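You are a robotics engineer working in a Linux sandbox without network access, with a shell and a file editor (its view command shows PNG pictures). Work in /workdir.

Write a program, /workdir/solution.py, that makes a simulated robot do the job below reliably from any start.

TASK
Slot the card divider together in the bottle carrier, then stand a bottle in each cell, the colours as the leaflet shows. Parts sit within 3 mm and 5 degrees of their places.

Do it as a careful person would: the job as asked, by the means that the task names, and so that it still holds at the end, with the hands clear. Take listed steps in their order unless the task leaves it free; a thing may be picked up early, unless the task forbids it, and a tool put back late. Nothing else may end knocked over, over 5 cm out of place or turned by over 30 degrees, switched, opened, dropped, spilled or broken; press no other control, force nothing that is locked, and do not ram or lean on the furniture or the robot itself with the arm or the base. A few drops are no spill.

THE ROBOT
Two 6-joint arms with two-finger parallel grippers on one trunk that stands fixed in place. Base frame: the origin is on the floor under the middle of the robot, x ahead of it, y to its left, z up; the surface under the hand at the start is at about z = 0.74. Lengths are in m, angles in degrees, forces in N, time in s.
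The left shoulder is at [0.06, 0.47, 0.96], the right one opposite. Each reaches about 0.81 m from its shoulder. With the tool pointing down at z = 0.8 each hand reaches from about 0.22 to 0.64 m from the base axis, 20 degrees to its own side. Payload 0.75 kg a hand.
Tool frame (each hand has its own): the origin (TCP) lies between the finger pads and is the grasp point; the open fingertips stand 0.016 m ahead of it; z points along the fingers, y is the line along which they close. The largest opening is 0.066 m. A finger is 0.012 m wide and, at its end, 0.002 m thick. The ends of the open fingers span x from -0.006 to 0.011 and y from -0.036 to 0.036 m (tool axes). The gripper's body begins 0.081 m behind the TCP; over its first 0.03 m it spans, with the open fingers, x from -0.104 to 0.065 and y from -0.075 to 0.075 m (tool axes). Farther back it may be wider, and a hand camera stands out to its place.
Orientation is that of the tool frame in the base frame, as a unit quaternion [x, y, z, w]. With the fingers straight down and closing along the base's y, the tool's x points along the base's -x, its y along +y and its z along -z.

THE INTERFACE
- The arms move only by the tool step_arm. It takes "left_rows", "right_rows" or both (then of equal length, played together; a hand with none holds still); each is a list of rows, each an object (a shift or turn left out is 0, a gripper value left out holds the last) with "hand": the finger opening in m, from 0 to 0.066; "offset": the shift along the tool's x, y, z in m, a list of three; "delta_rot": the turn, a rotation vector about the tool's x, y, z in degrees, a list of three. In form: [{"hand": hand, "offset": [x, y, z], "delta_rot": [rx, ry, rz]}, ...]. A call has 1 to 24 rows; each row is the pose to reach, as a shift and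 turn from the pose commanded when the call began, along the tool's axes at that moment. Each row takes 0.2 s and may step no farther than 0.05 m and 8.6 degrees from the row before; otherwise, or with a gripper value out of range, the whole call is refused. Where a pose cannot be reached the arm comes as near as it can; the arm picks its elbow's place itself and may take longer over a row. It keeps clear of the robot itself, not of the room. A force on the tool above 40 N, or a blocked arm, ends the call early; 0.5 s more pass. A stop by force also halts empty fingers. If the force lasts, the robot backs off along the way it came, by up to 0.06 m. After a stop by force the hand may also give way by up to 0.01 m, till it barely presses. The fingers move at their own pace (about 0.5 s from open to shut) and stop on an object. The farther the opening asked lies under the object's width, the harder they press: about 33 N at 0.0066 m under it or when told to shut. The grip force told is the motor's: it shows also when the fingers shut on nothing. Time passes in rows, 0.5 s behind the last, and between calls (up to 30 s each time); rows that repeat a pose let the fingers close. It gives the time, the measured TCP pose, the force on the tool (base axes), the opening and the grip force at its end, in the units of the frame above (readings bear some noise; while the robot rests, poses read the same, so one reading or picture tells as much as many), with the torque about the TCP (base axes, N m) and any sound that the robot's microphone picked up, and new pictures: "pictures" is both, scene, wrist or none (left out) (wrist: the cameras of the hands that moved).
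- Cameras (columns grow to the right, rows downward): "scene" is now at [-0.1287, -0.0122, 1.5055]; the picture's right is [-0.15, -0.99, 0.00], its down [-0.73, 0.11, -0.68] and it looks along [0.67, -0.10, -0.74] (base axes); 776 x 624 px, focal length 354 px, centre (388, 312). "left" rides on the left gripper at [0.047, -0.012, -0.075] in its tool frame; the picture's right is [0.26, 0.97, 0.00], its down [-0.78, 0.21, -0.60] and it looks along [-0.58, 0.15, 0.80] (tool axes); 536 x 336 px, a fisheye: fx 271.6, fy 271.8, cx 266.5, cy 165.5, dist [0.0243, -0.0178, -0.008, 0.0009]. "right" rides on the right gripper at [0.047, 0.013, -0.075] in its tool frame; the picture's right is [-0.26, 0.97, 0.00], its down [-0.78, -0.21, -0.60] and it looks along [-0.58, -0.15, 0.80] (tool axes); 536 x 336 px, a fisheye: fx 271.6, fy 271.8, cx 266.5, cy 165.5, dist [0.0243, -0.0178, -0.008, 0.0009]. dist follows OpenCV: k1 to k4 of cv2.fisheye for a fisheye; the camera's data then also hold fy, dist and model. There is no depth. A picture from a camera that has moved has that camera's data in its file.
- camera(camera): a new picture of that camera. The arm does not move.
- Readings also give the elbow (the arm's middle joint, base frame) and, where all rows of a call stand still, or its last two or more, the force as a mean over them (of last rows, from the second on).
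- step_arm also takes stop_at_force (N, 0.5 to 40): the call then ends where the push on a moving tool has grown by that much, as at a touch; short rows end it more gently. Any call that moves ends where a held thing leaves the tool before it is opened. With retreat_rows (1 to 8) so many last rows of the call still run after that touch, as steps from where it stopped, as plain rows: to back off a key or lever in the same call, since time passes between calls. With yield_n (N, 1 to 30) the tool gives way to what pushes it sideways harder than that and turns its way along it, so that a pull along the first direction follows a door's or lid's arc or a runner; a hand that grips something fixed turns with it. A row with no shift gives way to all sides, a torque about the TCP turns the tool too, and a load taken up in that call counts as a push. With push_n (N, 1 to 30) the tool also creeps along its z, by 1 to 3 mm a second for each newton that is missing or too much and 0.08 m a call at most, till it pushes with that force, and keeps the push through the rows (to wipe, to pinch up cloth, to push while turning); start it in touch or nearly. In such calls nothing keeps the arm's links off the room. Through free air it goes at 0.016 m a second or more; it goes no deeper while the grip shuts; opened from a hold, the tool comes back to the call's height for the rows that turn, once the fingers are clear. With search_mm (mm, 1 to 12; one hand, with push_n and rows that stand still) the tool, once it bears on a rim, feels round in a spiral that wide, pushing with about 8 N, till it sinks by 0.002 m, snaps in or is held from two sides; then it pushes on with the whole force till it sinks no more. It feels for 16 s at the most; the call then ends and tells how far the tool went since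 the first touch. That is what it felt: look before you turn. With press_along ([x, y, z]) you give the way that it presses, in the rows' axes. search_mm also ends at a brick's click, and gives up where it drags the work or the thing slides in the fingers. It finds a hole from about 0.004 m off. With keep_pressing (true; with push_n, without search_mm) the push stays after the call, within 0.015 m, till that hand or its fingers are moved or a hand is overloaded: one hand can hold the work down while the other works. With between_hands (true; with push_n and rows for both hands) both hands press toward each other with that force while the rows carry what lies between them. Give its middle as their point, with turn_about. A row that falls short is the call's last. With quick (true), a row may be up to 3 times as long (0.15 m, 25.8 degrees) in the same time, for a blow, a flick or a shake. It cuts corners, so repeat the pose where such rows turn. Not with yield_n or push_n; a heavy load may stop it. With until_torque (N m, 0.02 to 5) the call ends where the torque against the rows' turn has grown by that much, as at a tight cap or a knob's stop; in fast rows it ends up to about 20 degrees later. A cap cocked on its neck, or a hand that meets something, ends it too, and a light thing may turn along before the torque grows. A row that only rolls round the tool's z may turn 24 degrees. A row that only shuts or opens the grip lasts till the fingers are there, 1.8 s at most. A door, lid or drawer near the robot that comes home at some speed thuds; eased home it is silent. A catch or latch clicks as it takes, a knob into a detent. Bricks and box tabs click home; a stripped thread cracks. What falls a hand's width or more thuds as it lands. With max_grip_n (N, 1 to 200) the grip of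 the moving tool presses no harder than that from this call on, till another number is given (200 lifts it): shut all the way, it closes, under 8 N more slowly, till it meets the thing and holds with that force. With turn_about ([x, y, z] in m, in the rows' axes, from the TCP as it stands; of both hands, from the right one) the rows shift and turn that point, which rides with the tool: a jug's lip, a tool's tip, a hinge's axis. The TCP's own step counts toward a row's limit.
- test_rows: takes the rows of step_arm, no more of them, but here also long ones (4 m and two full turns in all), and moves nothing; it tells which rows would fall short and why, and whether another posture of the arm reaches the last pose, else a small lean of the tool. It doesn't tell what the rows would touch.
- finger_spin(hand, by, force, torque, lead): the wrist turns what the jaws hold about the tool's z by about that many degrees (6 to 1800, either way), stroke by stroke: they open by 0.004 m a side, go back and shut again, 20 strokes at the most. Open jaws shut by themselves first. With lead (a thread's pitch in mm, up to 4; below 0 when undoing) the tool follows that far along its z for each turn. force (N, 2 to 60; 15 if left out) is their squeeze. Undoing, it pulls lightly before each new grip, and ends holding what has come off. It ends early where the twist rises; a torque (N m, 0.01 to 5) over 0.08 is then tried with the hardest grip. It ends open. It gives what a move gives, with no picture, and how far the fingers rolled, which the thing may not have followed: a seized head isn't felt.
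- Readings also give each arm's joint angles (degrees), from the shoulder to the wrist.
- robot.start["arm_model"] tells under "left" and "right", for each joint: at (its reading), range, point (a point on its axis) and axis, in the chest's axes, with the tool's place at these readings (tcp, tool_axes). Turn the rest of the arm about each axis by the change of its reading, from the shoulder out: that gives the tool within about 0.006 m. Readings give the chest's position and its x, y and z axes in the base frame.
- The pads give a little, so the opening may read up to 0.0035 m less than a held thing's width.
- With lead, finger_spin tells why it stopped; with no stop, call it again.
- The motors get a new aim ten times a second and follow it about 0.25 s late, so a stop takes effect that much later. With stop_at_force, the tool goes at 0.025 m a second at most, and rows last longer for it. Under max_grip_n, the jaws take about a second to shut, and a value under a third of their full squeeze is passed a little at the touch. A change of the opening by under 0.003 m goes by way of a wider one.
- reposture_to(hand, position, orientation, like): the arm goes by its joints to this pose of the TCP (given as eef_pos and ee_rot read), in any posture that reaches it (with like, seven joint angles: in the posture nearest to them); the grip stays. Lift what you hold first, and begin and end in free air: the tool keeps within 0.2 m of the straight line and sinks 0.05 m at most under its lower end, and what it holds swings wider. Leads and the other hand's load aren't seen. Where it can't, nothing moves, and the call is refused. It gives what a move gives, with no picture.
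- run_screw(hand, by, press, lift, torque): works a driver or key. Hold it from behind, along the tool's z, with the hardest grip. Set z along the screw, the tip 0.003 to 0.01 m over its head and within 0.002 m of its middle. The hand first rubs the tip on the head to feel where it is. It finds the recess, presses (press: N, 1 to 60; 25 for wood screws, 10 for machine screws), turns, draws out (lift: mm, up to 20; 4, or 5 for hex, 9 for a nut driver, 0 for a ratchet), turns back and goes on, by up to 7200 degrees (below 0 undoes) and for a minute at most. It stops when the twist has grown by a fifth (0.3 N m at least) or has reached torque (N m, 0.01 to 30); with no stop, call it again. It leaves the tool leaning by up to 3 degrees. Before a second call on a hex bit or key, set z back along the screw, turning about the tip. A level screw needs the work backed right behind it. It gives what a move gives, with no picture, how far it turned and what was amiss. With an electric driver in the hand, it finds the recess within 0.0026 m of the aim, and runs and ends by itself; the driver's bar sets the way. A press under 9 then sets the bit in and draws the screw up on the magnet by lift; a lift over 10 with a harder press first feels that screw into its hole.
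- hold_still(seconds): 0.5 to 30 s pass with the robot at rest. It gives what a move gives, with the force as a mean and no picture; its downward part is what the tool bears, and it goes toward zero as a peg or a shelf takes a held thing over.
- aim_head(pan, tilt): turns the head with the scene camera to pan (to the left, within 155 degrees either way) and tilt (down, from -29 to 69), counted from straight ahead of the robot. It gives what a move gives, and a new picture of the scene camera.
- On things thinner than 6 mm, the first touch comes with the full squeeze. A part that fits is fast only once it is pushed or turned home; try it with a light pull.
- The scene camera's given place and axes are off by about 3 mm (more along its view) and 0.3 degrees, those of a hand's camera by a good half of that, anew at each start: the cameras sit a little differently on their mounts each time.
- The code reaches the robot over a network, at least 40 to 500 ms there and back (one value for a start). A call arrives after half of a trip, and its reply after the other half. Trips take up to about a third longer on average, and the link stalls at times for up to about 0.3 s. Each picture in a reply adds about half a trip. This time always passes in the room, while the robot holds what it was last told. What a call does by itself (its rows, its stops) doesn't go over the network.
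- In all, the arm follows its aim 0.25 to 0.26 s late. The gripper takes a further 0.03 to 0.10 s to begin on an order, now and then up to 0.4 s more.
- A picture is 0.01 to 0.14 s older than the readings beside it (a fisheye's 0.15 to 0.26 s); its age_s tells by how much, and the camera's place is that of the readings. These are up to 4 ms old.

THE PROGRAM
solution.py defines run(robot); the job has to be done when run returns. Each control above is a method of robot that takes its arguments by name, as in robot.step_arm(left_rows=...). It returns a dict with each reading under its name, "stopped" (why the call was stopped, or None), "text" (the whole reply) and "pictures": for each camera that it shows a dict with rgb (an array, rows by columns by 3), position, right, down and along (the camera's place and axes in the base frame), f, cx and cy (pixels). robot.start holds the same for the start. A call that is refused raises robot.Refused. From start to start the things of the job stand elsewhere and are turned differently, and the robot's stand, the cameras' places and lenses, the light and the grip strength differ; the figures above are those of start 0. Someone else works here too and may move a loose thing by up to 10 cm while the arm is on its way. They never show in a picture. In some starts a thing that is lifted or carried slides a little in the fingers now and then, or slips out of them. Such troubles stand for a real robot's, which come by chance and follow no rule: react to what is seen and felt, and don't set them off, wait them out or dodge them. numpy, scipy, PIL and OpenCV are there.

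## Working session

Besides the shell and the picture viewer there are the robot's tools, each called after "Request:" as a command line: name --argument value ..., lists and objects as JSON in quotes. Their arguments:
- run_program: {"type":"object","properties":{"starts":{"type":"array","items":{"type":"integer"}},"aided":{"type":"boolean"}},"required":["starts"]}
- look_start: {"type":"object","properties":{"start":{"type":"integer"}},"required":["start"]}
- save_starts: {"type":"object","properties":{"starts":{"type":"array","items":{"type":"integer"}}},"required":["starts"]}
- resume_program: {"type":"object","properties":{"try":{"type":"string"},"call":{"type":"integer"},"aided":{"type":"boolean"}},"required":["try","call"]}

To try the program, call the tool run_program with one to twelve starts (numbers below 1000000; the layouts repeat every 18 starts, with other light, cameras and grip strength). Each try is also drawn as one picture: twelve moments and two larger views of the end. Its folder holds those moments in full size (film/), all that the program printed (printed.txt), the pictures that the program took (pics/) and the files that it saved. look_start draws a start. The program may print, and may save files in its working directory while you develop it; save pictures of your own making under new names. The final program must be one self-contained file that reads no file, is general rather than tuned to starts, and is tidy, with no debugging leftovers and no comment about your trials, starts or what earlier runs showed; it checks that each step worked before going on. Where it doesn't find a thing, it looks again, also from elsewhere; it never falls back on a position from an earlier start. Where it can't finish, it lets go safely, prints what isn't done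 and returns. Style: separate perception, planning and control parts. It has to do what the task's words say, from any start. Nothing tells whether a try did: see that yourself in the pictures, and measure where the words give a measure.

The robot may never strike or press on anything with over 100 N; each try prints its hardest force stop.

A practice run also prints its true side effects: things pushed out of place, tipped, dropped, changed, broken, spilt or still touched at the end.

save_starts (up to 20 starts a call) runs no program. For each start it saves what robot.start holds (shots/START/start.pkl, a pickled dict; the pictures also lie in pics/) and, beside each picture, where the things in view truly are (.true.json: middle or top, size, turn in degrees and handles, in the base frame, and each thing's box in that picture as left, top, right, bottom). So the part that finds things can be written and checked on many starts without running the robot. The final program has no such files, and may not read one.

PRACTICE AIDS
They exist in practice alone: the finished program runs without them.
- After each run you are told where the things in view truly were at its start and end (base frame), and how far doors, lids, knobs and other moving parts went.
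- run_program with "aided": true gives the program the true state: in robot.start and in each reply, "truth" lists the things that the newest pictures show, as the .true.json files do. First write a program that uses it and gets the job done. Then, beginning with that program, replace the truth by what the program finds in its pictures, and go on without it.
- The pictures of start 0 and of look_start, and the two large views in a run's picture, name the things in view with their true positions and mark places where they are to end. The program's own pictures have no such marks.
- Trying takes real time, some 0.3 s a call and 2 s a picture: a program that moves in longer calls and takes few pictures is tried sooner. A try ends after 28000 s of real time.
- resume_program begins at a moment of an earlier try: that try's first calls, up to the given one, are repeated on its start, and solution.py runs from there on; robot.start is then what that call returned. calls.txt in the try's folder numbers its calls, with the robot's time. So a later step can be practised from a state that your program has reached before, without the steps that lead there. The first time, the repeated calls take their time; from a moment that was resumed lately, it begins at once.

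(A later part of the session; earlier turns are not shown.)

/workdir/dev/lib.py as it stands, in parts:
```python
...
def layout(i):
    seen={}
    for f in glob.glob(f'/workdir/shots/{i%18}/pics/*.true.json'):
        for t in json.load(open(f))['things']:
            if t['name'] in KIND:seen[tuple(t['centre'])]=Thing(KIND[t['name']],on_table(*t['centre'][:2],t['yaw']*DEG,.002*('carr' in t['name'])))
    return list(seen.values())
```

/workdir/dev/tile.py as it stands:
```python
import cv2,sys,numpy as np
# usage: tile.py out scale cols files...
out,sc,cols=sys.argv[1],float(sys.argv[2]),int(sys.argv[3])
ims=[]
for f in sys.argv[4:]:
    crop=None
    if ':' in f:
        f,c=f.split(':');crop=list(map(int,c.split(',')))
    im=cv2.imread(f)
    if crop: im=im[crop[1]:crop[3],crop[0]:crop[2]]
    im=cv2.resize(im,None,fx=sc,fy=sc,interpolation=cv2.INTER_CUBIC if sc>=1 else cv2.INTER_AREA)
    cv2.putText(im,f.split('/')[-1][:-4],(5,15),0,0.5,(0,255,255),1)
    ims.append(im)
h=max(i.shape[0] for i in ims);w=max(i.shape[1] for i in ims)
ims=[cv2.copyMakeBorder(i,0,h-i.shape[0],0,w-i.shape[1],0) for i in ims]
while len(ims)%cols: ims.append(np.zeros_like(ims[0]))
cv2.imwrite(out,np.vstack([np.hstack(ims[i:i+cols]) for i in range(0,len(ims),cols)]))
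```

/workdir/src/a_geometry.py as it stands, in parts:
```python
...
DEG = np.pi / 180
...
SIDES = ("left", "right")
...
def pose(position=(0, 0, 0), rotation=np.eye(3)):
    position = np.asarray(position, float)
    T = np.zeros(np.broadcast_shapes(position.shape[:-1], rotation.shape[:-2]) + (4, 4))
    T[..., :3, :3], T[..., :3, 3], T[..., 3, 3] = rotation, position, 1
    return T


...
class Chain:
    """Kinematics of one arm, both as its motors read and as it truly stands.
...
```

```bash
cd /workdir && cat src/e_plan.py src/f_arm.py
```

```text
# ======================================================================================================================
# Planning: clearance, routes and viewpoints
# ======================================================================================================================

WIDE_OPEN = 0.066
LONGEST_SPAN = 0.596
# The robot's own platform and the feet of its arms.
FURNITURE = [(pose([-0.13, 0, 0.785]), np.array([0.3, 0.7, 0.045]), 0),
             *((pose([0.06, y, 0.87]), np.full(3, 0.06), 0.06) for y in (-0.47, 0.47))]


def joined(balls):
    """One set of balls out of several, each for one posture or many."""
    return (np.concatenate([centres.reshape(-1, 3) for centres, _ in balls]),
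            np.concatenate([np.broadcast_to(radii, centres.shape[:-1]).ravel() for centres, radii in balls]))


class Room:
    """What an arm has to keep clear of: the table (or a higher level), things and the other arm's balls."""

    def __init__(self, things, balls=None, level=TABLE):
        self.solids = FURNITURE + [solid for thing in things for solid in thing.solids()]
        self.balls, self.level = balls, level

    def clearance(self, centres, radii):
        """The least gap of each set of balls, counted up to 5 cm."""
        points = centres.reshape(-1, 3)
        gaps = points[:, 2] - self.level
        for T, half, rounding in self.solids:
            near = (np.abs(points - T[:3, 3]) < np.abs(T[:3, :3]) @ half + 0.095).all(1)
            beyond = np.maximum(np.abs((points[near] - T[:3, 3]) @ T[:3, :3]) - half + [rounding, rounding, 0], 0)
            beside = np.maximum(np.hypot(beyond[:, 0], beyond[:, 1]) - rounding, 0)
            gaps[near] = np.minimum(gaps[near], np.hypot(beside, beyond[:, 2]))
        if self.balls is not None:
            distances, nearest = KDTree(self.balls[0]).query(points, 4)
            gaps = np.minimum(gaps, (distances - self.balls[1][nearest]).min(1))
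        return np.minimum((gaps.reshape(centres.shape[:-1]) - radii).min(-1), 0.05)


def workable(chain, q):
    """Whether postures lie inside the joints' ranges, with neither elbow nor wrist straight or folded up."""
    inside = ((q > chain.low + 4 * DEG) & (q < chain.high - 4 * DEG)).all(-1)
    return inside & (q[..., 2] > 24 * DEG) & (q[..., 2] < 155 * DEG) & (q[..., 4] > 14 * DEG) & (q[..., 4] < 116 * DEG)


def level_path(chain, stops):
    """A path through four stops on which the tool only turns as it must between the first and the last."""
    q = np.concatenate([np.linspace(a, b, 10) for a, b in zip(stops, stops[1:])])
    T, swing = chain.true_pose(q), rot(Z, q[:, 0])
    ends = Rotation.from_matrix((np.swapaxes(swing, 1, 2) @ T[:, :3, :3])[[0, -1]])
    R = swing @ Slerp([0, 1], ends)(np.clip((np.arange(30) - 10) / 9, 0, 1)).as_matrix()
    return chain.solve(pose(T[:, :3, 3] + (R - T[:, :3, :3])[:, :, 2] * chain.HAND, R))


def paced(chain, stops):
    """The path through the stops in rows of even length."""
    q = np.r_[[stops[0]], chain.divide(stops, 0.02, 5 * DEG)]
    T = chain.read_pose(q)
    D = inverse(T[:-1]) @ T[1:]
    length = np.r_[0, np.cumsum(np.max([np.linalg.norm(D[:, :3, 3], axis=1) / 0.028,
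                                        Rotation.from_matrix(D[:, :3, :3]).magnitude() / (7 * DEG),
                                        np.abs(np.diff(q, axis=0)).max(1) / (10 * DEG)], axis=0) + 1e-9)]
    marks = np.linspace(0, length[-1], int(length[-1]) + 2)[1:]
    return np.transpose([np.interp(marks, length, column) for column in q.T])


def plan_route(chain, start, goal, tool_balls, room, upright=False, margin=0.015):
    """Rows from one posture to another, drawing the hand up and in on the way as far as needed; or None."""
    ends = room.clearance(*arm_balls(chain, np.array([start, goal]), tool_balls))
    for share, high in itertools.product((0, 0.15, 0.3, 0.5, 0.75, 1), ([5, 70], [-25, 110])):
        lifted = [q + share * np.r_[0, np.array(high) * DEG - q[1:3], 0, 0, 0] for q in (start, goal)]
        stops = np.array([start, *lifted, goal])
        if upright:
            stops = level_path(chain, stops)
            if not (np.abs(np.diff(stops, axis=0)) < 1).all() or (np.abs(stops[:, 3:]) > chain.high[3:] - DEG).any():
                continue
        path = paced(chain, stops)
        rows = np.arange(len(path))
        needed = np.minimum(np.minimum(ends[0] + 0.004 * rows, ends[1] + 0.004 * rows[::-1]) - 2 * MM, margin)
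        if (room.clearance(*arm_balls(chain, path, tool_balls)) >= needed).all():
            return path
    return None


def parked(chain, q):
    """A posture beside the work, out of the scene camera's way."""
    return np.r_[np.array([20 * np.sign(chain.shoulder[1]), -20, 108, 0, 88]) * DEG, np.clip(q[5], -2.7, 2.7)]


FROM_ABOVE = [(tilt, np.pi) for tilt in (25 * DEG, 37 * DEG, 50 * DEG, 62 * DEG)]
FROM_ASIDE = [(tilt, 0.0) for tilt in (-10 * DEG, 3 * DEG, 15 * DEG, 27 * DEG)]
ASKEW = [(tilt, roll) for tilt in (15 * DEG, 35 * DEG) for roll in (-np.pi / 2, np.pi / 2)]


def viewpoints(calibration, aim, distances, attitudes, room, margin):
    """Free postures in which the hand's camera looks at the aim, and the camera's poses in them."""
    chain, mount = calibration.chain, calibration.lens.mount
    azimuth, tilt, roll, distance = np.transpose(
        [(a, *b, c) for a in np.arange(24) * 15 * DEG for b in attitudes for c in distances])
    R = tool_rotation(azimuth, tilt, roll) @ mount[:3, :3]
    cameras = pose(aim - distance[:, None] * R[:, :, 2], R)
    q = chain.solve(cameras @ inverse(mount))
    free = workable(chain, q) & (q[:, 2] > 35 * DEG)
    free[free] = room.clearance(*arm_balls(chain, q[free], hand_balls(WIDE_OPEN))) >= margin
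    return q[free], cameras[free]


def share_in_sight(lens, cameras, points, things=(), balls=None):
    """For each pose of a hand's camera the share of the points that it would show."""
    shown = [lens.shows(lens.project(carry(inverse(T), points)), WIDE_OPEN) & ~hidden(T[:3, 3], points, things, balls)
             for T in cameras]
    return np.mean(shown, axis=1) if shown else np.zeros(0)


def travel(start, goals):
    return np.abs(goals - start).max(-1)


def rim_points(carrier):
    corners = carry(carrier.pose, patches(carrier)[0][0])
    return np.linspace(corners, np.roll(corners, 1, 0), 6, endpoint=False).reshape(-1, 3) + Z * MM


def plan_calibration_view(calibration, start, carrier, room):
    """The posture whose picture of the carrier tells most about the arm's errors; or None."""
    first = not calibration.sightings
    q, cameras = viewpoints(calibration, carrier.top, (0.3, 0.35) if first else (0.24, 0.3, 0.36),
                            FROM_ABOVE + FROM_ASIDE + ASKEW, room, 0.05 if first else 0.025)
    merit = 8 * share_in_sight(calibration.lens, cameras, rim_points(carrier)) - 0.7 * travel(start, q)
    if not first:
        merit += [np.linalg.slogdet(calibration.play(joints, []).spread)[1] for joints in q]
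    return q[merit.argmax()] if len(q) else None


def plan_overview(calibration, start, aim, carrier, room):
    """A posture for a picture of the table round the aim, if possible with the carrier in it; or None."""
    q, cameras = viewpoints(calibration, aim, (0.3, 0.35), FROM_ABOVE + FROM_ASIDE[:1], room, 0.025)
    around = aim + np.r_[ring(0.08, 0)[::4], ring(0.17, 0)[::2]]
    merit = (2 * share_in_sight(calibration.lens, cameras, around) - 0.12 * travel(start, q)
             + share_in_sight(calibration.lens, cameras, rim_points(carrier)))
    return q[merit.argmax()] if len(q) else None


def plan_watch(calibration, start, thing, carrier, others, worker):
    """A posture from which the free hand sees a held thing over the carrier along the thing's y; or None."""
    x, y, z = SIZE[thing.kind] * [0.5, 0.5, 0.7]
    outline = carry(thing.pose, [[a * x, 0, b * z] for a in (-1, 1) for b in (0, 0.15, 0.3, 0.6, 1)] +
                    [[a * x, 0, 0] for a in (-0.5, 0, 0.5)])
    q, cameras = viewpoints(calibration, (2 * thing.pose[:3, 3] + carrier.top) / 3, (0.23, 0.28, 0.34), FROM_ASIDE,
                            Room(others, joined([worker])), 0.03)
    merit = np.abs(cameras[:, :3, 2] @ thing.pose[:3, 1]) - 0.15 * travel(start, q)
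    merit -= 3 * np.linalg.norm(cameras[:, :3, 3] - thing.pose[:3, 3], axis=1)
    best = np.argsort(-merit)[:70]
    in_the_way = (worker[0][len(worker[0]) // 2], worker[1])
    merit = merit[best] + sum(
        weight * share_in_sight(calibration.lens, cameras[best], points, things, in_the_way)
        for weight, points, things in ((2.5, outline, others), (1.5, rim_points(carrier), [*others, thing])))
    return q[best[merit.argmax()]] if len(q) else None


# ======================================================================================================================
# Planning: which hand takes a thing how, and by way of where
# ======================================================================================================================

RISES = np.array([0, 0.03, 0.06, 0.095, 0.125, 0.162])
TILTS = np.array([12, 20, 28, 35, 42, 49, 56, 63, 70, 76]) * DEG
# Where the TCP goes in the thing's frame, and how far the fingers open round it.
GRASP_POINT = {"long": [-0.025, 0, 0.072], "short": [-0.029, 0, 0.072], "bottle": [0, 0, 0.128]}
OPENING = {"long": 0.022, "short": 0.022, "bottle": 0.036}
THICKNESS = {"long": 0.003, "short": 0.003, "bottle": 0.02}


@dataclass(eq=False)
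class Station:
    """How an arm stands at a thing: the thing's pose, the tool's in the thing's frame, the joints at each rise."""
    chain: Chain
    pose: np.ndarray
    grasp: np.ndarray
    joints: np.ndarray
    cost: float

    def swept(self, opening):
        return arm_balls(self.chain, self.joints, hand_balls(opening))


@dataclass
class Leg:
    """One hand's share in moving a thing."""
    start: Station
    end: Station
    cost: float


def raised(chain, T, rise):
    """Tool poses moved up, and toward the shoulder as far as reach demands; and that distance."""
    T = shifted(T, np.multiply.outer(rise, Z))
    wrist = chain.wrist_offset(T)
    allowed = np.sqrt(np.maximum(LONGEST_SPAN ** 2 - wrist[..., 2] ** 2, 0))
    pull = np.maximum(np.linalg.norm(wrist[..., :2], axis=-1) - allowed, 0)
    return shifted(T, -pull[..., None] * unit(wrist * [1, 1, 0])), pull


def grasps_for(kind):
    return pose(GRASP_POINT[kind], tool_rotation(0.0, TILTS))


def ways_round(kind, T):
    """The poses in which the thing looks the same, each with no extra cost."""
    turns = 36 if kind == "bottle" else 2
    return T @ pose(rotation=rot(Z, np.arange(turns) * 2 * np.pi / turns)), np.zeros(turns)


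def ways_to_take(thing):
    """As ways_round; a strip may also be taken by fingers that lean across it, at a cost."""
    poses, costs = ways_round(thing.kind, thing.pose)
    if thing.kind == "bottle":
        return poses, costs
    leans = np.r_[0, mirrored([[4], [7], [9], [11], [13], [16]], 0).ravel()]
    hinge = Z * GRASP_POINT[thing.kind][2]
    leaning = pose(hinge, rot(X, leans * DEG)) @ pose(-hinge)
    return (poses[:, None] @ leaning).reshape(-1, 4, 4), np.tile(np.abs(leans), len(poses))


def find_stations(chain, kind, ways, grasps, room, straight, rises=RISES):
    """The best station for each grasp and each way that the wrist is rolled. The hand must be able to go straight
    up by `straight`, and the thing has to be clear of the room above that."""
    poses, extra = ways
    T, pull = raised(chain, (poses[:, None] @ grasps)[:, :, None], rises)
    q = chain.solve(T)
    able = workable(chain, q).all(-1) & ~pull[..., rises <= straight].any(-1)
    way, grasp = np.nonzero(able & (np.abs(np.diff(q, axis=-2)) < 1).all((-1, -2)))
    q, pull = q[way, grasp], pull[way, grasp]
    gap = room.clearance(*arm_balls(chain, q, hand_balls(OPENING[kind]))).min(-1)
    for index in np.unique(grasp):
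        load = arm_balls(chain, q[grasp == index][:, rises > straight], load_balls(kind, inverse(grasps[index])))
        drawn_in = pull[grasp == index][:, rises > straight] > 0
        gap[grasp == index] = np.minimum(gap[grasp == index],
                                         np.where(drawn_in, room.clearance(*load), 1).min(-1, initial=1))
    tilt = np.arccos(-grasps[grasp, 2, 2])
    cost = (extra[way] + ((tilt - 35 * DEG) / (20 * DEG)) ** 2 + np.exp((0.008 - gap) / 0.004) + 10 * pull[:, -1]
            + np.exp((36 * DEG - q[:, rises <= straight, 2].min(-1)) / (8 * DEG))
            + np.exp((20 * DEG - q[..., 4].min(-1)) / (8 * DEG))
            + np.exp((np.abs(q[..., 5]).max(-1) - 168 * DEG) / (5 * DEG)) + 0.2 * np.abs(np.pi - np.abs(q[:, 0, 5])))
    return {(grasp[k], q[k, 0, 5] > 0): Station(chain, poses[way[k]], grasps[grasp[k]], q[k], cost[k])
            for k in np.argsort(-cost) if gap[k] > 3 * MM}


def best_leg(kind, starts, ends):
    """The cheapest pair of stations with one grasp; a bottle is not swung round to the wrist's other roll."""
    legs = [Leg(a, b, a.cost + b.cost + 0.2 * travel(a.joints[-1], b.joints[-1]))
            for (grasp, roll), a in starts.items() for (other_grasp, other_roll), b in ends.items()
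            if grasp == other_grasp and (roll == other_roll or kind != "bottle")]
    return min(legs, key=lambda leg: leg.cost, default=None)


def total(legs):
    return sum(leg.cost + 2.5 for leg in legs) if legs and all(legs) else np.inf


def plan_move(chains, thing, goal, others, spots=(), held=None):
    """One or two legs that bring the thing to the goal, or None. Between two legs a strip goes from hand to hand and
    a bottle stands on one of the spots. `held` is the station of a hand that has the thing already."""
    kind, room = thing.kind, Room(others)
    grasps = np.r_[grasps_for(kind), [held.grasp] if held else np.zeros((0, 4, 4))]

    def stations(ways, straight):
        return {chain: find_stations(chain, kind, ways, grasps, room, straight) for chain in chains}

    def depth(T):
        return RISES[3] if overlaps(Thing(kind, T), [t for t in others if t.kind == "carrier"]) else RISES[1]

    def legs(starts, ends):
        return [best_leg(kind, starts[chain], ends[chain]) for chain in starts]

    starts = ({held.chain: {(len(grasps) - 1, held.joints[0, 5] > 0): held}} if held
              else stations(ways_to_take(thing), depth(thing.pose)))
    if not any(starts.values()):
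        return None
    ends = stations(ways_round(kind, goal), depth(goal))
    plans = [[leg] for leg in legs(starts, ends)]
    if min(map(total, plans)) > 6 and any(ends.values()):
        if kind == "bottle":
            vias = [stations(ways_round(kind, spot), RISES[1]) for spot in spots]
        else:
            vias = [{chain: meeting(chain, kind, grasps, room, x, y) for chain in chains}
                    for x in (0.34, 0.42) for y in (-0.05, 0.05)]
        plans += [[first, second] for via in vias for first in legs(starts, via) for second in legs(via, ends)
                  if first and second and (kind == "bottle" or first.end.chain is not second.start.chain)]
    best = min(plans, key=total)
    return best if total(best) < np.inf else None


def meeting(chain, kind, grasps, room, x, y):
    """Stations at a strip that is held up across the table, each hand at its own end."""
    T = on_table(x, y, -np.sign(chain.shoulder[1]) * np.pi / 2, RISES[-1] + 0.01)
    stations = find_stations(chain, kind, (T[None], np.zeros(1)), grasps, room, 1.0, RISES[:3])
    return {key: station for key, station in stations.items() if np.arccos(-station.grasp[2, 2]) > 38 * DEG}


def free_spots(things):
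    """Places on the table with room round a bottle, those that both arms reach best first."""
    spots = np.mgrid[0.27:0.66:0.03, -0.54:0.4:0.03, TABLE:TABLE + 1].reshape(3, -1).T
    column = spots[:, None] + np.outer([0, 0.06, 0.12], Z)
    spots = spots[Room(things, level=0).clearance(column, np.array([0.01, 0.035, 0.035])) > 0.03]
    return [pose(spot) for spot in spots[np.argsort(np.hypot(spots[:, 0] - 0.06, np.abs(spots[:, 1]) + 0.47))]]


# ======================================================================================================================
# Control: moving an arm
# ======================================================================================================================

class Trouble(Exception):
    """A step did not work."""


class Arm:
    """Drives one arm along joint paths, leading each joint by its sag and by the friction in its way of travel."""

    SAG = np.array([0, 0.165, 0.18, 0.55, 0.55, 0]) * DEG
    FRICTION = np.array([0.27, 0.18, 0.40, 0.14, 0.11, 0.28]) * DEG
    FRICTION_PER_LOAD = np.array([0, 0.077, 0, 0.15, 0, 0]) * DEG
    REVERSAL = np.array([0.05, 0.1, 0.12, 0.15, 0.15, 0.2]) * DEG
    LEAST_ELBOW = 19 * DEG

    def __init__(self, robot, side):
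        self.robot, self.side = robot, side
        self.chain = Chain(side, robot.start)
        self.note(robot.start)
        self.way = np.zeros(6)
        self.bias = -self.trail(self.q, self.way)
        self.command = self.q.copy()

    def note(self, reply):
        self.q = self.chain.joints_from(reply)
        self.opening = reply[self.side + "_gripper_width"]
        self.force = np.array(reply.get(self.side + "_mean force", reply[self.side + "_wrist_force"]))

    @property
    def pose(self):
        return self.chain.true_pose(self.q)

    def trail(self, q, way):
        """How far the joints come to rest from their command after travelling this way."""
        load = self.chain.gravity(q)
        return self.SAG * load - way * (self.FRICTION + self.FRICTION_PER_LOAD * np.abs(load))

    def anchor(self):
        """In free air: command an absolute pose, so that later steps, which are relative, start from a known one."""
        self.command = self.q - self.trail(self.q, 0.0)
        T = self.chain.read_pose(self.command)
        like = np.insert(self.command * self.chain.signs / DEG, 2, 0.0)
        self.note(self.robot.reposture_to(hand=self.side, position=T[:3, 3].tolist(), like=like.tolist(),
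                                          orientation=Rotation.from_matrix(T[:3, :3]).as_quat().tolist()))
        self.way, self.bias = np.zeros(6), np.zeros(6)

    def send(self, commands, opening=None, **options):
        """Play joint commands as rows, as many calls as that takes."""
        commands = self.chain.divide([self.command, *commands], 0.045, 8 * DEG)
        for first in range(0, len(commands), 24):
            part = commands[first:first + 24]
            steps = inverse(self.chain.read_pose(self.command)) @ self.chain.read_pose(part)
            rows = [{"offset": T[:3, 3].round(6).tolist(),
                     "delta_rot": Rotation.from_matrix(T[:3, :3]).as_rotvec(degrees=True).round(4).tolist()}
                    for T in steps]
            if opening is not None:
                rows = [dict(row, hand=opening) for row in rows]
            reply = self.robot.step_arm(**{self.side + "_rows": rows}, **options)
            self.note(reply)
            self.command = part[-1]
            if reply["stopped"] or "out of reach" in reply["text"]:
                self.command = self.q - self.trail(self.q, self.way) - self.bias
                raise Trouble(f"the {self.side} arm stopped: {reply['stopped'] or 'out of reach'}")

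    def follow(self, path, opening=None, free=True, start=None, **options):
        """Move through the joint readings of the path, one row each."""
        commands, before = [], self.q if start is None else start
        for q in path:
            self.way = np.clip(self.way + (q - before) / self.REVERSAL, -1, 1)
            command = q - self.trail(q, self.way) - self.bias
            command[2] = max(command[2], self.LEAST_ELBOW)
            commands.append(command)
            before = q
        self.send(commands, opening, **options)
        if free:
            self.bias += 0.35 * np.clip(self.q - path[-1], -DEG, DEG)

    def glide(self, goal, step=0.012, **options):
        """Move the tool straight to a true pose."""
        twist = twist_between(self.pose, goal, goal[:3, 3])
        rows = int(max(np.linalg.norm(twist[:3]) / step, np.linalg.norm(twist[3:]) / (3 * DEG))) + 1
        path = self.chain.solve(line(self.pose, goal, rows))
        if np.isnan(path).any():
            raise Trouble(f"the {self.side} arm does not reach")
        self.follow(path, **options)

    def grip(self, opening, force=200):
        self.send([self.command], opening, max_grip_n=force)
```

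```bash
cd /workdir && cat dev/lib.py dev/p1.py dev/t1.py dev/t3.py dev/lt.py; ls dev/x runs/008_start0 runs/008_start0/pics | head -80
```

```text
import glob,pickle,sys,time,json
for _f in sorted(glob.glob('/workdir/src/*.py')): exec(compile(open(_f).read(),_f,'exec'))
np.set_printoptions(precision=2,suppress=True,linewidth=200)
U=np.r_[[MM]*3,[DEG]*3]
def paint(view,things,others=(),sc=1,mask=True,text=''):
    im=np.clip(view.colours*120,0,255).astype(np.uint8)[...,::-1]
    im=cv2.resize(im,None,fx=sc,fy=sc,interpolation=cv2.INTER_CUBIC)
    if mask:
        m=cv2.resize(view.lens.mask(view.opening).astype(np.uint8),None,fx=sc,fy=sc)
        cv2.drawContours(im,cv2.findContours(m,cv2.RETR_LIST,cv2.CHAIN_APPROX_SIMPLE)[0],-1,(255,128,0),1)
    for t in things:
        o=Outline(view,t,list({*things,*others}),t.top)
        for (u,v),h in zip(o.pixels,o.hits()):
            cv2.circle(im,(int(((u+.5)*sc-.5)*16),int(((v+.5)*sc-.5)*16)),12,(0,255,255) if h>.5 else (0,0,255),-1,cv2.LINE_AA,4)
    cv2.putText(im,text,(5,15),0,.5,(0,255,255))
    return im
def tile(ims,cols,out='/workdir/dev/a.png'):
    h=max(i.shape[0] for i in ims);w=max(i.shape[1] for i in ims)
    ims=[cv2.copyMakeBorder(i,0,h-i.shape[0],0,w-i.shape[1],0) for i in ims]
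    while len(ims)%cols: ims.append(np.zeros_like(ims[0]))
    cv2.imwrite(out,np.vstack([np.hstack(ims[i:i+cols]) for i in range(0,len(ims),cols)]))
KIND={'long divider strip':'long','short divider strip':'short','miniature bottle':'bottle','bottle carrier':'carrier'}
def layout(i):
    seen={}
    for f in glob.glob(f'/workdir/shots/{i%18}/pics/*.true.json'):
        for t in json.load(open(f))['things']:
            if t['name'] in KIND:seen[tuple(t['centre'])]=Thing(KIND[t['name']],on_table(*t['centre'][:2],t['yaw']*DEG,.002*('carr' in t['name'])))
    return list(seen.values())
from lib import *
LF=[(.7,0),(.67,.06),(.75,-.07),(.69,.08),(.69,.07),(.78,.06),(.75,.08),(.7,-.05),(.68,-.14),(.7,.13),(.76,-.04),(.7,-.05),(.71,-.07),(.7,.18),(.67,.21),(.81,.07),(.69,.02),(.74,.05)]
for i in map(int,sys.argv[1:]):
    st=pickle.load(open(f'shots/{i}/start.pkl','rb'));ch=[Chain(s,st) for s in SIDES];A=layout(i);car=[t for t in A if t.kind=='carrier'][0];t0=time.time()
    A+=[Thing('stand',t.pose) for t in A if t.kind in STRIPS]+[Thing('mat',shifted(car.pose,-.002*Z)),Thing("leaflet",on_table(*LF[i],-np.pi/2,.008)@pose(rotation=rot(X,-LEAFLET_LEAN)))]
    places=[('long',pose([0,0,FLOOR]))]+[('short',pose([x,0,FLOOR],rot(Z,np.pi/2))) for x in(0,.05,-.05)]+[('bottle',pose([c*.05,r*.05,FLOOR])) for r in(-.5,.5) for c in(-1.5,-.5,.5,1.5)]
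    loose=[t for t in A if t.kind in('long','short','bottle')];out=[]
    for k,P in places:
        c=[t for t in loose if t.kind==k]
        if not c:out.append('none');continue
        t=min(c,key=lambda t:t.pose[1,3]) if k!='bottle' else c[0];O=[x for x in A if x is not t]
        sp=[x.pose for x in apart([Thing('bottle',s) for s in free_spots(O)],.07)[:6]]
        p=plan_move(ch,t,car.pose@P,O,sp);tag=''
        if not p:tag='BLOCK';p=plan_move(ch,t,car.pose@P,[x for x in O if x not in loose or x.kind!='bottle'],sp)
        out.append(tag+('>'.join('%s%d(%.0f)'%(l.start.chain.side[0],round(np.arccos(-l.start.grasp[2,2])/DEG),l.cost) for l in p) if p else 'FAIL%s'%t.pose[:2,3]))
        t.pose=car.pose@P;loose.remove(t)
    print(i,'%.0fs'%(time.time()-t0),' '.join(out),flush=True)
from lib import *
log=pickle.load(open('runs/003_start0/log.pkl','rb'));start=pickle.load(open('shots/0/start.pkl','rb'))
cal={}
for s in SIDES:
    C=Chain(s,start);cal[s]=Calibration(C,C.joints_from(start),start['pictures'][s]);print(cal[s].lens.mount[:3,3]/MM)
car=Thing('carrier',on_table(.465,0,np.pi/2,.002));mat=Thing('mat',on_table(.465,0,np.pi/2));ims=[]
for k,o in enumerate(log):
    s=o['cmd'][0]
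    if k<5 or s not in o["pictures"] or 22<k<36: continue
    print(carry(inverse(cal[s].chain.read_pose(cal[s].chain.joints_from(o))),o["pictures"][s]["position"])/MM,end=" ")
    c=cal[s];q=c.chain.joints_from(o);t0=time.time();T=c.camera_pose(q,c.chain.errors)
    v=View(o['pictures'][s]['rgb'],c.lens,T,None,o[s+'_gripper_width']);p=c.play(q,[v])
    fit([v],[car,mat],[p]);su=support([v],car,[mat]),support([v],mat,[car])
    if su[0]>.5:c.learn(q,T,v.pose,p)
    print(k,s[0],np.array(su),twist_between(T,v.pose,p.pivot)/U,np.sqrt(np.diag(p.spread@p.spread.T))/U,'%.2f'%(time.time()-t0))
    if k in(5,11,20,22,37,39,45,50,54):ims.append(paint(v,[car,mat],text=str(k)))
tile(ims,3)
for s in SIDES:print(cal[s].chain.errors/np.r_[[DEG]*12,[MM]*6,[DEG]*3])
pickle.dump(cal,open('dev/cal0.pkl','wb'))
from lib import *
cal=pickle.load(open('dev/cal0.pkl','rb'));log=pickle.load(open('runs/008_start0/log.pkl','rb'));start=pickle.load(open('shots/0/start.pkl','rb'))
zero={s:Chain(s,start) for s in SIDES};old={s:Chain(s,start) for s in SIDES}
old['left'].errors[:15]=np.r_[np.array([-1.25,-.14,-1.39,4,-2.8,-2.52,0,.05,.46,-.5,-.38,0])*DEG,np.array([-7.64,-2.75,-.68])*MM]
old['right'].errors[:15]=np.r_[np.array([-1.13,.27,-1.68,3.12,-2.41,-5.04,0,-.02,.43,.05,-.26,0])*DEG,np.array([-9.51,-1.96,3.05])*MM]
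def mk(o,op):
    s,p=list(o['pictures'].items())[0]
    B=[arm_balls(old[a],old[a].solve(o['T'][a]),hand_balls(op[a])) for a in SIDES if a!=s];B=[np.concatenate(x) for x in zip(*B)]
    if s=='scene':return View(p['rgb'],Lens(p),frame_of(p),B)
    c=cal[s];q=zero[s].solve(frame_of(p)@inverse(c.given_mount));v=View(p['rgb'],c.lens,c.camera_pose(q,c.chain.errors),B,op[s]);v.q=q;v.cal=c;return v
mat=Thing('mat',on_table(.465,0,np.pi/2));ims=[];oth=[]
for i,kind,off,tilt in((5,'long',-.025,35),(17,'short',-.028,35),(20,'short',-.028,35),(32,'short',-.03,50),(35,'short',-.03,50),(47,'short',-.028,35)):
    op=dict(left=.002,right=.066);a,b=mk(log[i],op),mk(log[i+1],op);car=Thing('carrier',on_table(.465,0,np.pi/2,.002))
    T=a.cal.chain.true_pose(a.q);st=Thing(kind,T@inverse(pose([off,0,.072],tool_rotation(0,tilt*DEG))));S0=st.pose;t0=time.time();A0=a.pose
    fit([a,b],[car,mat,st],[sliding(car,.003,1*DEG),b.cal.play(b.q,[b]),a.cal.play(a.q,[a,st]),play_in(T,[st],[.004,.0015,.004],np.array([.5,3,.5])*DEG)],oth)
    tr=[t for t in log[i]['truth'] if t['centre'][2]>.835 and 'strip' in t['name']][0];tc=[t for t in log[i]['truth'] if 'carrier' in t['name']][0]
    print(i,np.array([support([v],t,[car,mat,st]+oth) for v in(a,b) for t in(car,mat,st)]),'err',(carry(st.pose,[0,0,.041])-tr['centre'])/MM,round(lean(st.pose)/DEG,1),tr['tilt'],'car',(car.pose[:2,3]-tc['centre'][:2])/MM,'inhand',twist_between(a.pose@inverse(A0)@S0,st.pose,T[:3,3])/U,'%.2f'%(time.time()-t0))
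    if i in(5,17,32):ims+=[paint(v,[car,mat,st],oth,text=str(i)) for v in(a,b)]
    if i==5:oth.append(Thing('long',on_table(.465,0,np.pi/2,.006)))
    if i==20:oth.append(Thing('short',on_table(.465,0,0,.006)))
oth=[Thing('long',on_table(.469,-.002,91*DEG,.006))]+[Thing('short',on_table(.469,y,1*DEG,z)) for y,z in((-.002,.006),(.048,.006),(-.051,.044))]
for i,col in((64,'clear'),(77,'green'),(90,'green')):
    op=dict(left=.02,right=.017);a=mk(log[i],op);car=Thing('carrier',on_table(.467,0,np.pi/2,.002))
    T=a.cal.chain.true_pose(a.q);st=Thing('bottle',T@inverse(pose([0,0,.13],tool_rotation(0,35*DEG))),col);S0=st.pose;A0=a.pose
    fit([a],[car,mat,st],[sliding(car,.003,1*DEG),a.cal.play(a.q,[a,st]),play_in(T,[st],[.003,.0015,.003],np.array([1,3,1])*DEG)],oth)
    tr=[t for t in log[i]['truth'] if t['centre'][2]>.89][0];tc=[t for t in log[i]['truth'] if 'carrier' in t['name']][0]
    print(i,np.array([support([a],t,[car,mat,st]+oth) for t in(car,mat,st)]),'err',(carry(st.pose,[0,0,.069])-tr['centre'])/MM,round(lean(st.pose)/DEG,1),tr['tilt'],'car',(car.pose[:2,3]-tc['centre'][:2])/MM,'inhand',twist_between(a.pose@inverse(A0)@S0,st.pose,T[:3,3])/U)
    ims+=[paint(a,[car,mat,st],oth,sc=2)[100:436,260:796]]
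v=mk(log[0],dict(left=.066,right=.066));car=Thing('carrier',on_table(.465,0,np.pi/2,.002));fit([v],[car,mat],[v.cal.play(v.q,[v])])
ims+=[paint(v,[Thing('bottle',on_table(.536,-.238),'green'),Thing('bottle',on_table(.443,-.308),'clear')],sc=2)[60:396,:536]]
for i,b in((59,Thing('bottle',on_table(.443,-.308),'clear')),(72,Thing('bottle',on_table(.536,-.238),'green'))):
    v=mk(log[i],dict(left=.066,right=.05));P=b.pose;A0=v.pose;p=v.cal.play(v.q,[v]);fit([v],[b],[p,sliding(b,.008)]);print(i,support([v],b),(b.pose-P)[:3,3]/MM,twist_between(A0,v.pose,p.pivot)/U);ims+=[paint(v,[b],sc=3)[270:606,560:1096]]
tile(ims,3)
import pickle,cv2,numpy as np,sys
# lt.py run out scale cols idx[:crop]...
log=pickle.load(open(sys.argv[1]+'/log.pkl','rb'));sc=float(sys.argv[3]);cols=int(sys.argv[4]);ims=[]
for a in sys.argv[5:]:
    i,*c=a.split(':');o=log[int(i)];im=list(o['pictures'].values())[0]['rgb'][...,::-1]
    if c: c=list(map(int,c[0].split(',')));im=im[c[1]:c[3],c[0]:c[2]]
    im=cv2.resize(im,None,fx=sc,fy=sc,interpolation=cv2.INTER_CUBIC);cv2.putText(im,i+' '+o.get('tag',''),(5,15),0,.5,(0,255,255));ims.append(im)
h=max(i.shape[0] for i in ims);w=max(i.shape[1] for i in ims)
ims=[cv2.copyMakeBorder(i,0,h-i.shape[0],0,w-i.shape[1],0) for i in ims]
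while len(ims)%cols: ims.append(np.zeros_like(ims[0]))
cv2.imwrite(sys.argv[2],np.vstack([np.hstack(ims[i:i+cols]) for i in range(0,len(ims),cols)]))
dev/x:
base.py
e1.py
e2.py
e3.py

runs/008_start0:
calls.txt
film
film.png
log.pkl
pics
printed.txt
solution.py
trace.txt

runs/008_start0/pics:
000_left.json
000_left.png
000_right.json
000_right.png
000_scene.json
000_scene.png
004_right.json
004_right.png
008_left.json
008_left.png
013_left.json
013_left.png
015_left.json
015_left.png
017_left.json
017_left.png
022_left.json
022_left.png
023_right.json
023_right.png
024_scene.json
024_scene.png
026_right.json
026_right.png
033_right.json
033_right.png
034_left.json
034_left.png
038_left.json
038_left.png
039_right.json
039_right.png
045_left.json
045_left.png
049_left.json
049_left.png
051_left.json
051_left.png
054_left.json
054_left.png
060_left.json
060_left.png
061_right.json
061_right.png
062_scene.json
062_scene.png
066_left.json
066_left.png
067_right.json
067_right.png
068_scene.json
068_scene.png
070_right.json
070_right.png
077_right.json
077_right.png
078_left.json
078_left.png
082_left.json
082_left.png
083_right.json
083_right.png
087_left.json
```

```bash
cd /workdir && cat dev/x/e3.py
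```

```text
import pickle
np.set_printoptions(precision=2,suppress=True,linewidth=200)
F=open('trace.txt','w');LOG=[]
def say(*a): print(*a,file=F,flush=True)
def jgo(A,T,**k):
    q=A.chain.solve(T);n=1
    while True:
        Q=A.q+(q-A.q)*np.linspace(0,1,n+1)[:,None];P=A.chain.read_pose(Q)
        d=np.array([twist_between(a,b,a[:3,3]) for a,b in zip(P,P[1:])])
        if np.linalg.norm(d[:,:3],axis=1).max()<.028 and np.linalg.norm(d[:,3:],axis=1).max()<6.5*DEG:break
        n+=1
    A.follow(Q[1:],**k)
def err(A,T,pt): return twist_between(T,A.pose,pt)/np.r_[[MM]*3,[DEG]*3]
def settle(A,T,pt,tag,n=3,**k):
    for i in range(n):
        A.glide(T,**k);e=err(A,T,pt);say(tag,i,e,A.force)
        if abs(e[:2]).max()<.6 and abs(e[2])<1.2:break
def run(robot):
    L,R=Arm(robot,'left'),Arm(robot,'right')
    L.chain.errors[:15]=np.r_[np.array([-1.25,-.14,-1.39,4,-2.8,-2.52,0,.05,.46,-.5,-.38,0])*DEG,np.array([-7.64,-2.75,-.68])*MM]
    R.chain.errors[:15]=np.r_[np.array([-1.13,.27,-1.68,3.12,-2.41,-5.04,0,-.02,.43,.05,-.26,0])*DEG,np.array([-9.51,-1.96,3.05])*MM]
    def shot(tag,*cams):
        for c in cams:
            o=robot.camera(camera=c);o['tag']=tag;o['T']=dict(left=L.pose,right=R.pose);LOG.append(o)
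        say(tag,'t',o.get('t'),[(t['name'][:5],t['centre'],t['yaw'],t['tilt']) for t in o['truth'] if abs(t['centre'][0]-.465)<.06 and abs(t['centre'][1])<.11])
    try:
        L.anchor();R.anchor()
        jgo(R,pose([.36,-.16,.95],tool_rotation(55*DEG,8*DEG,0)))
        shot('empty','right')
        floor=.746
        for name,src,dst,off in(('long',on_table(.59,.28,-np.pi/2),pose([.465,0,floor],rot(Z,-np.pi/2)),-.025),('short',on_table(.45,.2,0),pose([.463,0.0,floor]),-.028),('short',on_table(.45,.27,0),pose([.463,-0.05,floor]),-.03),('short',on_table(.45,.34,0),pose([.463,0.05,floor]),-.028)):
            tilt=35 if off!=-.03 else 50
            G=pose([off,0,.072],tool_rotation(0,tilt*DEG));w=SIZE[name][0]
            jgo(L,shifted(src@G,[0,0,.14]),opening=.03)
            L.glide(shifted(src@G,[0,0,.04]));shot('pre'+name,'left')
            settle(L,src@G,(src@G)[:3,3],'pick');shot('at'+name,'left')
            L.grip(0.);say('grip',L.opening,err(L,src@G,(src@G)[:3,3]));H=inverse(L.pose)@src;shot('gripped'+name,'left')
            H0=inverse(G);tw=twist_between(H0,H,np.zeros(3))*[1,0,1,0,1,0];H=twisted(H0,tw,np.zeros(3));G=inverse(H)
            L.glide(shifted(src@G,[0,0,.12]));shot('lifted'+name,'left')
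            jgo(L,shifted(dst@G,[0,0,.12]))
            th=np.arcsin(.009/w)
            def at(depth,gap,f=1):
                c=np.array([w/2,0,0]);return dst@pose([w/2+.0005-gap-max(depth,0)*th*f,0,.797-floor-depth],rot(Y,th*f))@pose(-c)@G
            pt=dst[:3,3]+[0,0,.052]
            if name=='short':
                settle(L,at(-.031,.0005,0),pt,'hover0');shot('hover0'+name,'left','right','scene')
                settle(L,at(-.016,.0005,0),pt,'slot',1,free=False,step=.005)
            settle(L,at(-.004,.002),pt,'hover',6 if name=='long' else 2,free=name=='long');shot('hover'+name,'left','right','scene')
            for d,g,f in((.004,.002,1),(.005,-.001,1),(.012,-.001,.9),(.022,.0005,0),(.04,.0005,0),(.052,.0005,0)):
                settle(L,at(d,g,f),pt,f'ins{d}',1,free=False,step=.004);(d in(.004,.052)) and shot(f'ins{d}','right')
            shot('in'+name,'left')
            L.grip(.02);L.glide(shifted(L.pose,[0,0,.1]));shot('done'+name,'left','right')
        jgo(L,pose([.40,.13,.95],tool_rotation(-70*DEG,8*DEG,0)));shot('empty','left')
        for src,dst in(((.443,-.308),(.49,-.025)),((.536,-.238),(.44,-.025)),((.475,-.397),(.44,-.075))):
            G=pose([0,0,.130],tool_rotation(0,35*DEG));S=on_table(*src,60*DEG);D=pose([*dst,floor],rot(Z,70*DEG))
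            if src[0]==.443: jgo(R,pose([.4,-.3,1.06],tool_rotation(55*DEG,8*DEG,0)))
            jgo(R,shifted(S@G,[0,0,.16]),opening=.05)
            R.glide(shifted(S@G,[0,0,.045]));shot('preb','right')
            settle(R,S@G,(S@G)[:3,3],'pick');shot('atb','right')
            R.grip(0.);say('grip',R.opening);shot('grippedb','right')
            H=inverse(R.pose)@S;H0=inverse(G);tw=twist_between(H0,H,np.zeros(3))*[1,0,1,0,1,0];G=inverse(twisted(H0,tw,np.zeros(3)))
            R.glide(shifted(S@G,[0,0,.165]),step=.02);shot('liftedb','right');say(R.force)
            R.glide(shifted(D@G,[0,0,.16]),step=.02)
            pt=D[:3,3]+[0,0,.082]
            settle(R,shifted(D@G,[0,0,.087]),pt,'hover');shot('hoverb','left','right','scene')
            for h in(.074,.06,.04,-.001):
                settle(R,shifted(D@G,[0.003 if src[0]==.475 else 0,0,h]),pt,f'ins{h}',1,free=False,step=.004);shot(f'ins{h}','left')
            R.grip(.04);R.glide(shifted(R.pose,[0,0,.08]));shot('doneb','left','right')
    finally:
        pickle.dump(LOG,open('log.pkl','wb'))
```

View /workdir/start0/pics/000_scene.png

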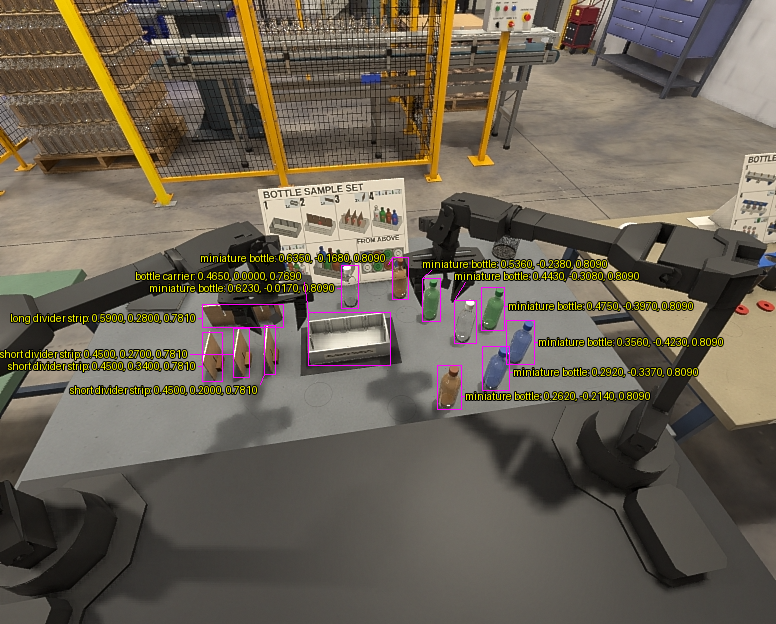

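```bash
cd /workdir && cat > dev/p2.py <<'E'
from lib import *
for i in range(18):
    A=layout(i)
    print(i,[ (t.kind[0],tuple((t.pose[:2,3]*100).round().astype(int).tolist())) for t in A if t.kind!='short'])
st=pickle.load(open(f'shots/5/start.pkl','rb'));ch=[Chain(s,st) for s in SIDES]
print(ch[0].low/DEG,ch[0].high/DEG,ch[0].shoulder,ch[1].shoulder)
for i in range(18):
    st=pickle.load(open(f'shots/{i}/start.pkl','rb'));print(i,st['chest position'],Chain('left',st).shoulder,st['head pan, tilt'] if 'head pan, tilt' in st else None, st['left_eef_pos'],st['right_eef_pos'])
print(st.keys())
E
python3 dev/p2.py; (python3 dev/p1.py 2 5 6 & python3 dev/p1.py 15 0 8; wait)
```

```text
0 [('l', (59, 28)), ('b', (62, -2)), ('b', (44, -31)), ('b', (48, -40)), ('b', (54, -24)), ('b', (64, -17)), ('b', (26, -21)), ('b', (36, -42)), ('b', (29, -34)), ('c', (46, 0))]
1 [('l', (59, 28)), ('b', (59, -14)), ('b', (33, -12)), ('b', (42, -22)), ('b', (60, -7)), ('b', (38, -51)), ('b', (40, -38)), ('b', (54, -28)), ('b', (50, -19)), ('c', (46, 0))]
2 [('l', (64, 23)), ('b', (31, -8)), ('b', (31, -49)), ('b', (44, -26)), ('b', (26, -31)), ('b', (38, -2)), ('b', (57, -45)), ('b', (52, -55)), ('b', (66, 1)), ('c', (52, -5))]
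3 [('l', (59, 28)), ('b', (28, 2)), ('b', (46, -33)), ('b', (49, -50)), ('b', (56, -44)), ('b', (28, -37)), ('b', (55, -34)), ('b', (58, -21)), ('b', (36, -20)), ('c', (46, 0))]
4 [('l', (59, 28)), ('b', (30, -2)), ('b', (31, -33)), ('b', (44, -36)), ('b', (43, -25)), ('b', (21, -42)), ('b', (51, -22)), ('b', (59, -22)), ('b', (60, -9)), ('c', (46, 0))]
5 [('l', (69, 33)), ('b', (42, -8)), ('b', (72, -6)), ('b', (62, -31)), ('b', (47, -24)), ('b', (53, -15)), ('b', (39, -19)), ('b', (48, -42)), ('b', (79, -31)), ('c', (56, 5))]
6 [('l', (69, 28)), ('b', (56, -21)), ('b', (62, -33)), ('b', (67, -22)), ('b', (44, -44)), ('b', (51, -28)), ('b', (62, -42)), ('b', (40, -19)), ('b', (48, 15)), ('c', (56, 0))]
7 [('l', (64, 23)), ('b', (25, -35)), ('b', (57, -56)), ('b', (32, -54)), ('b', (63, -17)), ('b', (39, -13)), ('b', (60, -37)), ('b', (45, -26)), ('b', (30, -23)), ('c', (52, -5))]
8 [('l', (59, 18)), ('b', (28, -10)), ('b', (36, -34)), ('b', (55, -52)), ('b', (59, -32)), ('b', (59, -24)), ('b', (46, -43)), ('b', (71, -41)), ('b', (35, 2)), ('c', (46, -10))]
9 [('l', (59, 38)), ('b', (24, -15)), ('b', (33, 9)), ('b', (71, -32)), ('b', (59, -9)), ('b', (54, -15)), ('b', (50, -40)), ('b', (23, -6)), ('b', (68, -14)), ('c', (46, 10))]
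10 [('l', (64, 23)), ('b', (55, -34)), ('b', (64, -56)), ('b', (40, -51)), ('b', (64, -23)), ('b', (69, -11)), ('b', (51, -43)), ('b', (38, -35)), ('b', (43, -21)), ('c', (52, -5))]
11 [('l', (59, 23)), ('b', (62, -11)), ('b', (54, -37)), ('b', (29, -32)), ('b', (40, -30)), ('b', (63, -34)), ('b', (48, -51)), ('b', (29, -13)), ('b', (28, -2)), ('c', (46, -5))]
12 [('l', (59, 18)), ('b', (32, -14)), ('b', (47, -49)), ('b', (33, -49)), ('b', (42, -26)), ('b', (45, -37)), ('b', (60, -23)), ('b', (60, -40)), ('b', (61, -4)), ('c', (46, -10))]
13 [('l', (64, 38)), ('b', (42, 10)), ('b', (75, -21)), ('b', (47, -29)), ('b', (61, -4)), ('b', (53, -14)), ('b', (46, -38)), ('b', (70, -38)), ('b', (29, -18)), ('c', (52, 10))]
14 [('l', (59, 38)), ('b', (34, -14)), ('b', (45, -34)), ('b', (31, 9)), ('b', (52, -11)), ('b', (60, 2)), ('b', (25, -22)), ('b', (68, -22)), ('b', (58, -22)), ('c', (46, 10))]
15 [('l', (69, 28)), ('b', (62, -46)), ('b', (64, -23)), ('b', (35, -25)), ('b', (36, -35)), ('b', (70, -5)), ('b', (53, -22)), ('b', (36, -11)), ('b', (74, 13)), ('c', (56, 0))]
16 [('l', (59, 28)), ('b', (58, 8)), ('b', (55, -50)), ('b', (45, -55)), ('b', (64, -20)), ('b', (56, -25)), ('b', (38, -25)), ('b', (24, -27)), ('b', (62, -6)), ('c', (46, 0))]
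17 [('l', (64, 28)), ('b', (65, -3)), ('b', (62, -48)), ('b', (36, -1)), ('b', (50, -29)), ('b', (60, -31)), ('b', (55, -20)), ('b', (34, -31)), ('b', (65, 5)), ('c', (52, 0))]
[-175. -104.    2. -175. -105. -175.] [175.  70. 178. 175. 126. 175.] [0.06 0.47 0.96] [ 0.06 -0.47  0.96]
0 [0.0002, 0.0001, 0.9601] [0.06 0.47 0.96] [-8.8, 47.5] [0.3283, 0.1312, 1.0063] [0.3683, -0.1969, 0.9924]
1 [0.0, -0.0001, 0.9601] [0.06 0.47 0.96] [-6.0, 41.2] [0.319, 0.1545, 1.0547] [0.2756, -0.0895, 1.0574]
2 [0.0001, -0.0, 0.9601] [0.06 0.47 0.96] [-13.8, 51.4] [0.3332, 0.1195, 1.0244] [0.2607, -0.1261, 1.0696]
3 [0.0001, 0.0001, 0.9599] [0.06 0.47 0.96] [-3.1, 52.0] [0.3402, 0.0949, 1.0247] [0.3514, -0.2253, 1.009]
4 [0.0, -0.0001, 0.96] [0.06 0.47 0.96] [-6.5, 46.3] [0.3212, 0.1489, 1.0179] [0.3311, -0.1224, 1.0379]
5 [0.0001, -0.0, 0.9599] [0.06 0.47 0.96] [-10.8, 55.7] [0.3604, 0.2115, 1.0016] [0.3355, -0.1078, 1.0057]
6 [-0.0, 0.0001, 0.9601] [0.06 0.47 0.96] [-2.3, 46.3] [0.3345, 0.1141, 1.0034] [0.3228, -0.7169, 0.9527]
7 [-0.0001, 0.0001, 0.9601] [0.06 0.47 0.96] [-13.3, 52.2] [0.3455, 0.0724, 1.0208] [0.3025, -0.1835, 1.0745]
8 [0.0001, -0.0, 0.9601] [0.06 0.47 0.96] [-1.8, 54.1] [0.3511, 0.032, 0.9933] [0.3548, -0.326, 1.0256]
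9 [0.0001, -0.0, 0.9602] [0.06 0.47 0.96] [7.9, 50.3] [0.3898, 0.2408, 1.0058] [0.4223, -0.7615, 0.9479]
10 [0.0001, 0.0001, 0.9599] [0.06 0.47 0.96] [-10.1, 54.0] [0.3458, 0.0712, 1.0128] [0.3411, -0.2415, 1.0587]
11 [-0.0, 0.0001, 0.9599] [0.06 0.47 0.96] [-13.3, 54.6] [0.3336, 0.1158, 0.9874] [0.3162, -0.159, 1.0306]
12 [0.0003, 0.0002, 0.96] [0.06 0.47 0.96] [-11.5, 49.0] [0.345, 0.0716, 0.9859] [0.3407, -0.2432, 1.031]
13 [-0.0, -0.0001, 0.96] [0.06 0.47 0.96] [-3.7, 43.2] [0.3743, 0.1856, 1.0046] [0.3466, -0.6892, 0.9614]
14 [-0.0, -0.0, 0.96] [0.06 0.47 0.96] [8.8, 58.6] [0.3665, 0.4163, 0.9966] [0.2864, 0.015, 0.9607]
15 [-0.0002, -0.0001, 0.9599] [0.06 0.47 0.96] [-11.6, 39.8] [0.3306, 0.1258, 1.044] [0.3385, -0.0981, 1.0303]
16 [-0.0001, 0.0001, 0.96] [0.06 0.47 0.96] [-9.6, 49.3] [0.3845, 0.1631, 0.9624] [0.3779, -0.1767, 0.9997]
17 [0.0001, 0.0, 0.9599] [0.06 0.47 0.96] [-10.9, 45.9] [0.3557, 0.22, 1.0452] [0.2802, -0.0691, 1.0815]
dict_keys(['stopped', 'text', 't', 'left_eef_pos', 'left_ee_rot', 'left_wrist_force', 'left_torque', 'left_gripper_width', 'left_grasp_force', 'left_joint angles', 'left_elbow', 'right_eef_pos', 'right_ee_rot', 'right_wrist_force', 'right_torque', 'right_gripper_width', 'right_grasp_force', 'right_joint angles', 'right_elbow', 'chest position', 'chest axes', 'head pan, tilt', 'pictures', 'arm_model'])
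15 3s BLOCKFAIL[0.69 0.28] l49(5) l42(3)>r42(2) l28(3) r35(1)>l35(1) r42(2) r35(1) r35(1) BLOCKFAIL[ 0.7  -0.05] BLOCKFAIL[ 0.53 -0.22] BLOCKFAIL[ 0.36 -0.11] BLOCKFAIL[0.73 0.13]
2 3s l42(8)>r42(1) BLOCKl42(2)>r42(2) BLOCKl42(2)>r42(2) BLOCKl42(3) l35(1) r35(1) r35(1) r35(1) l35(2) r35(3) r35(2) BLOCKFAIL[0.66 0.01]
5 5s BLOCKFAIL[0.69 0.33] l35(2) l49(6) l28(3) l35(1) BLOCKFAIL[ 0.72 -0.06] r42(2) r35(1) r35(1)>l28(2) r35(1)>l35(3) BLOCKFAIL[ 0.48 -0.42] BLOCKFAIL[ 0.79 -0.31]
0 5s l35(1) l35(2) l42(4) l28(2) r49(4) r35(1) r35(1) r35(1) r35(1)>l28(1) r35(3) r35(2) r35(2)
8 4s l42(5) BLOCKl42(2)>r42(2) l42(2)>r70(11) BLOCKl42(4) l35(1) r35(1) r35(1) r35(1) r28(1) r35(2) r35(2) r35(1)
6 5s BLOCKFAIL[0.69 0.28] BLOCKl49(5) l42(3)>r42(2) l28(3) r35(1)>l35(1) r42(2) r42(1) r35(1) r35(1)>l35(2) BLOCKFAIL[ 0.61 -0.42] BLOCKFAIL[ 0.4  -0.19] l35(1)>r35(2)
```

```bash
cd /workdir && python3 dev/tile.py dev/a.png 1.3 2 shots/5/pics/000_scene.png:150,130,650,450 shots/15/pics/000_scene.png:150,130,650,450 shots/2/pics/000_scene.png:150,130,650,450 shots/6/pics/000_scene.png:150,130,650,450
```

```text
(no output)
```

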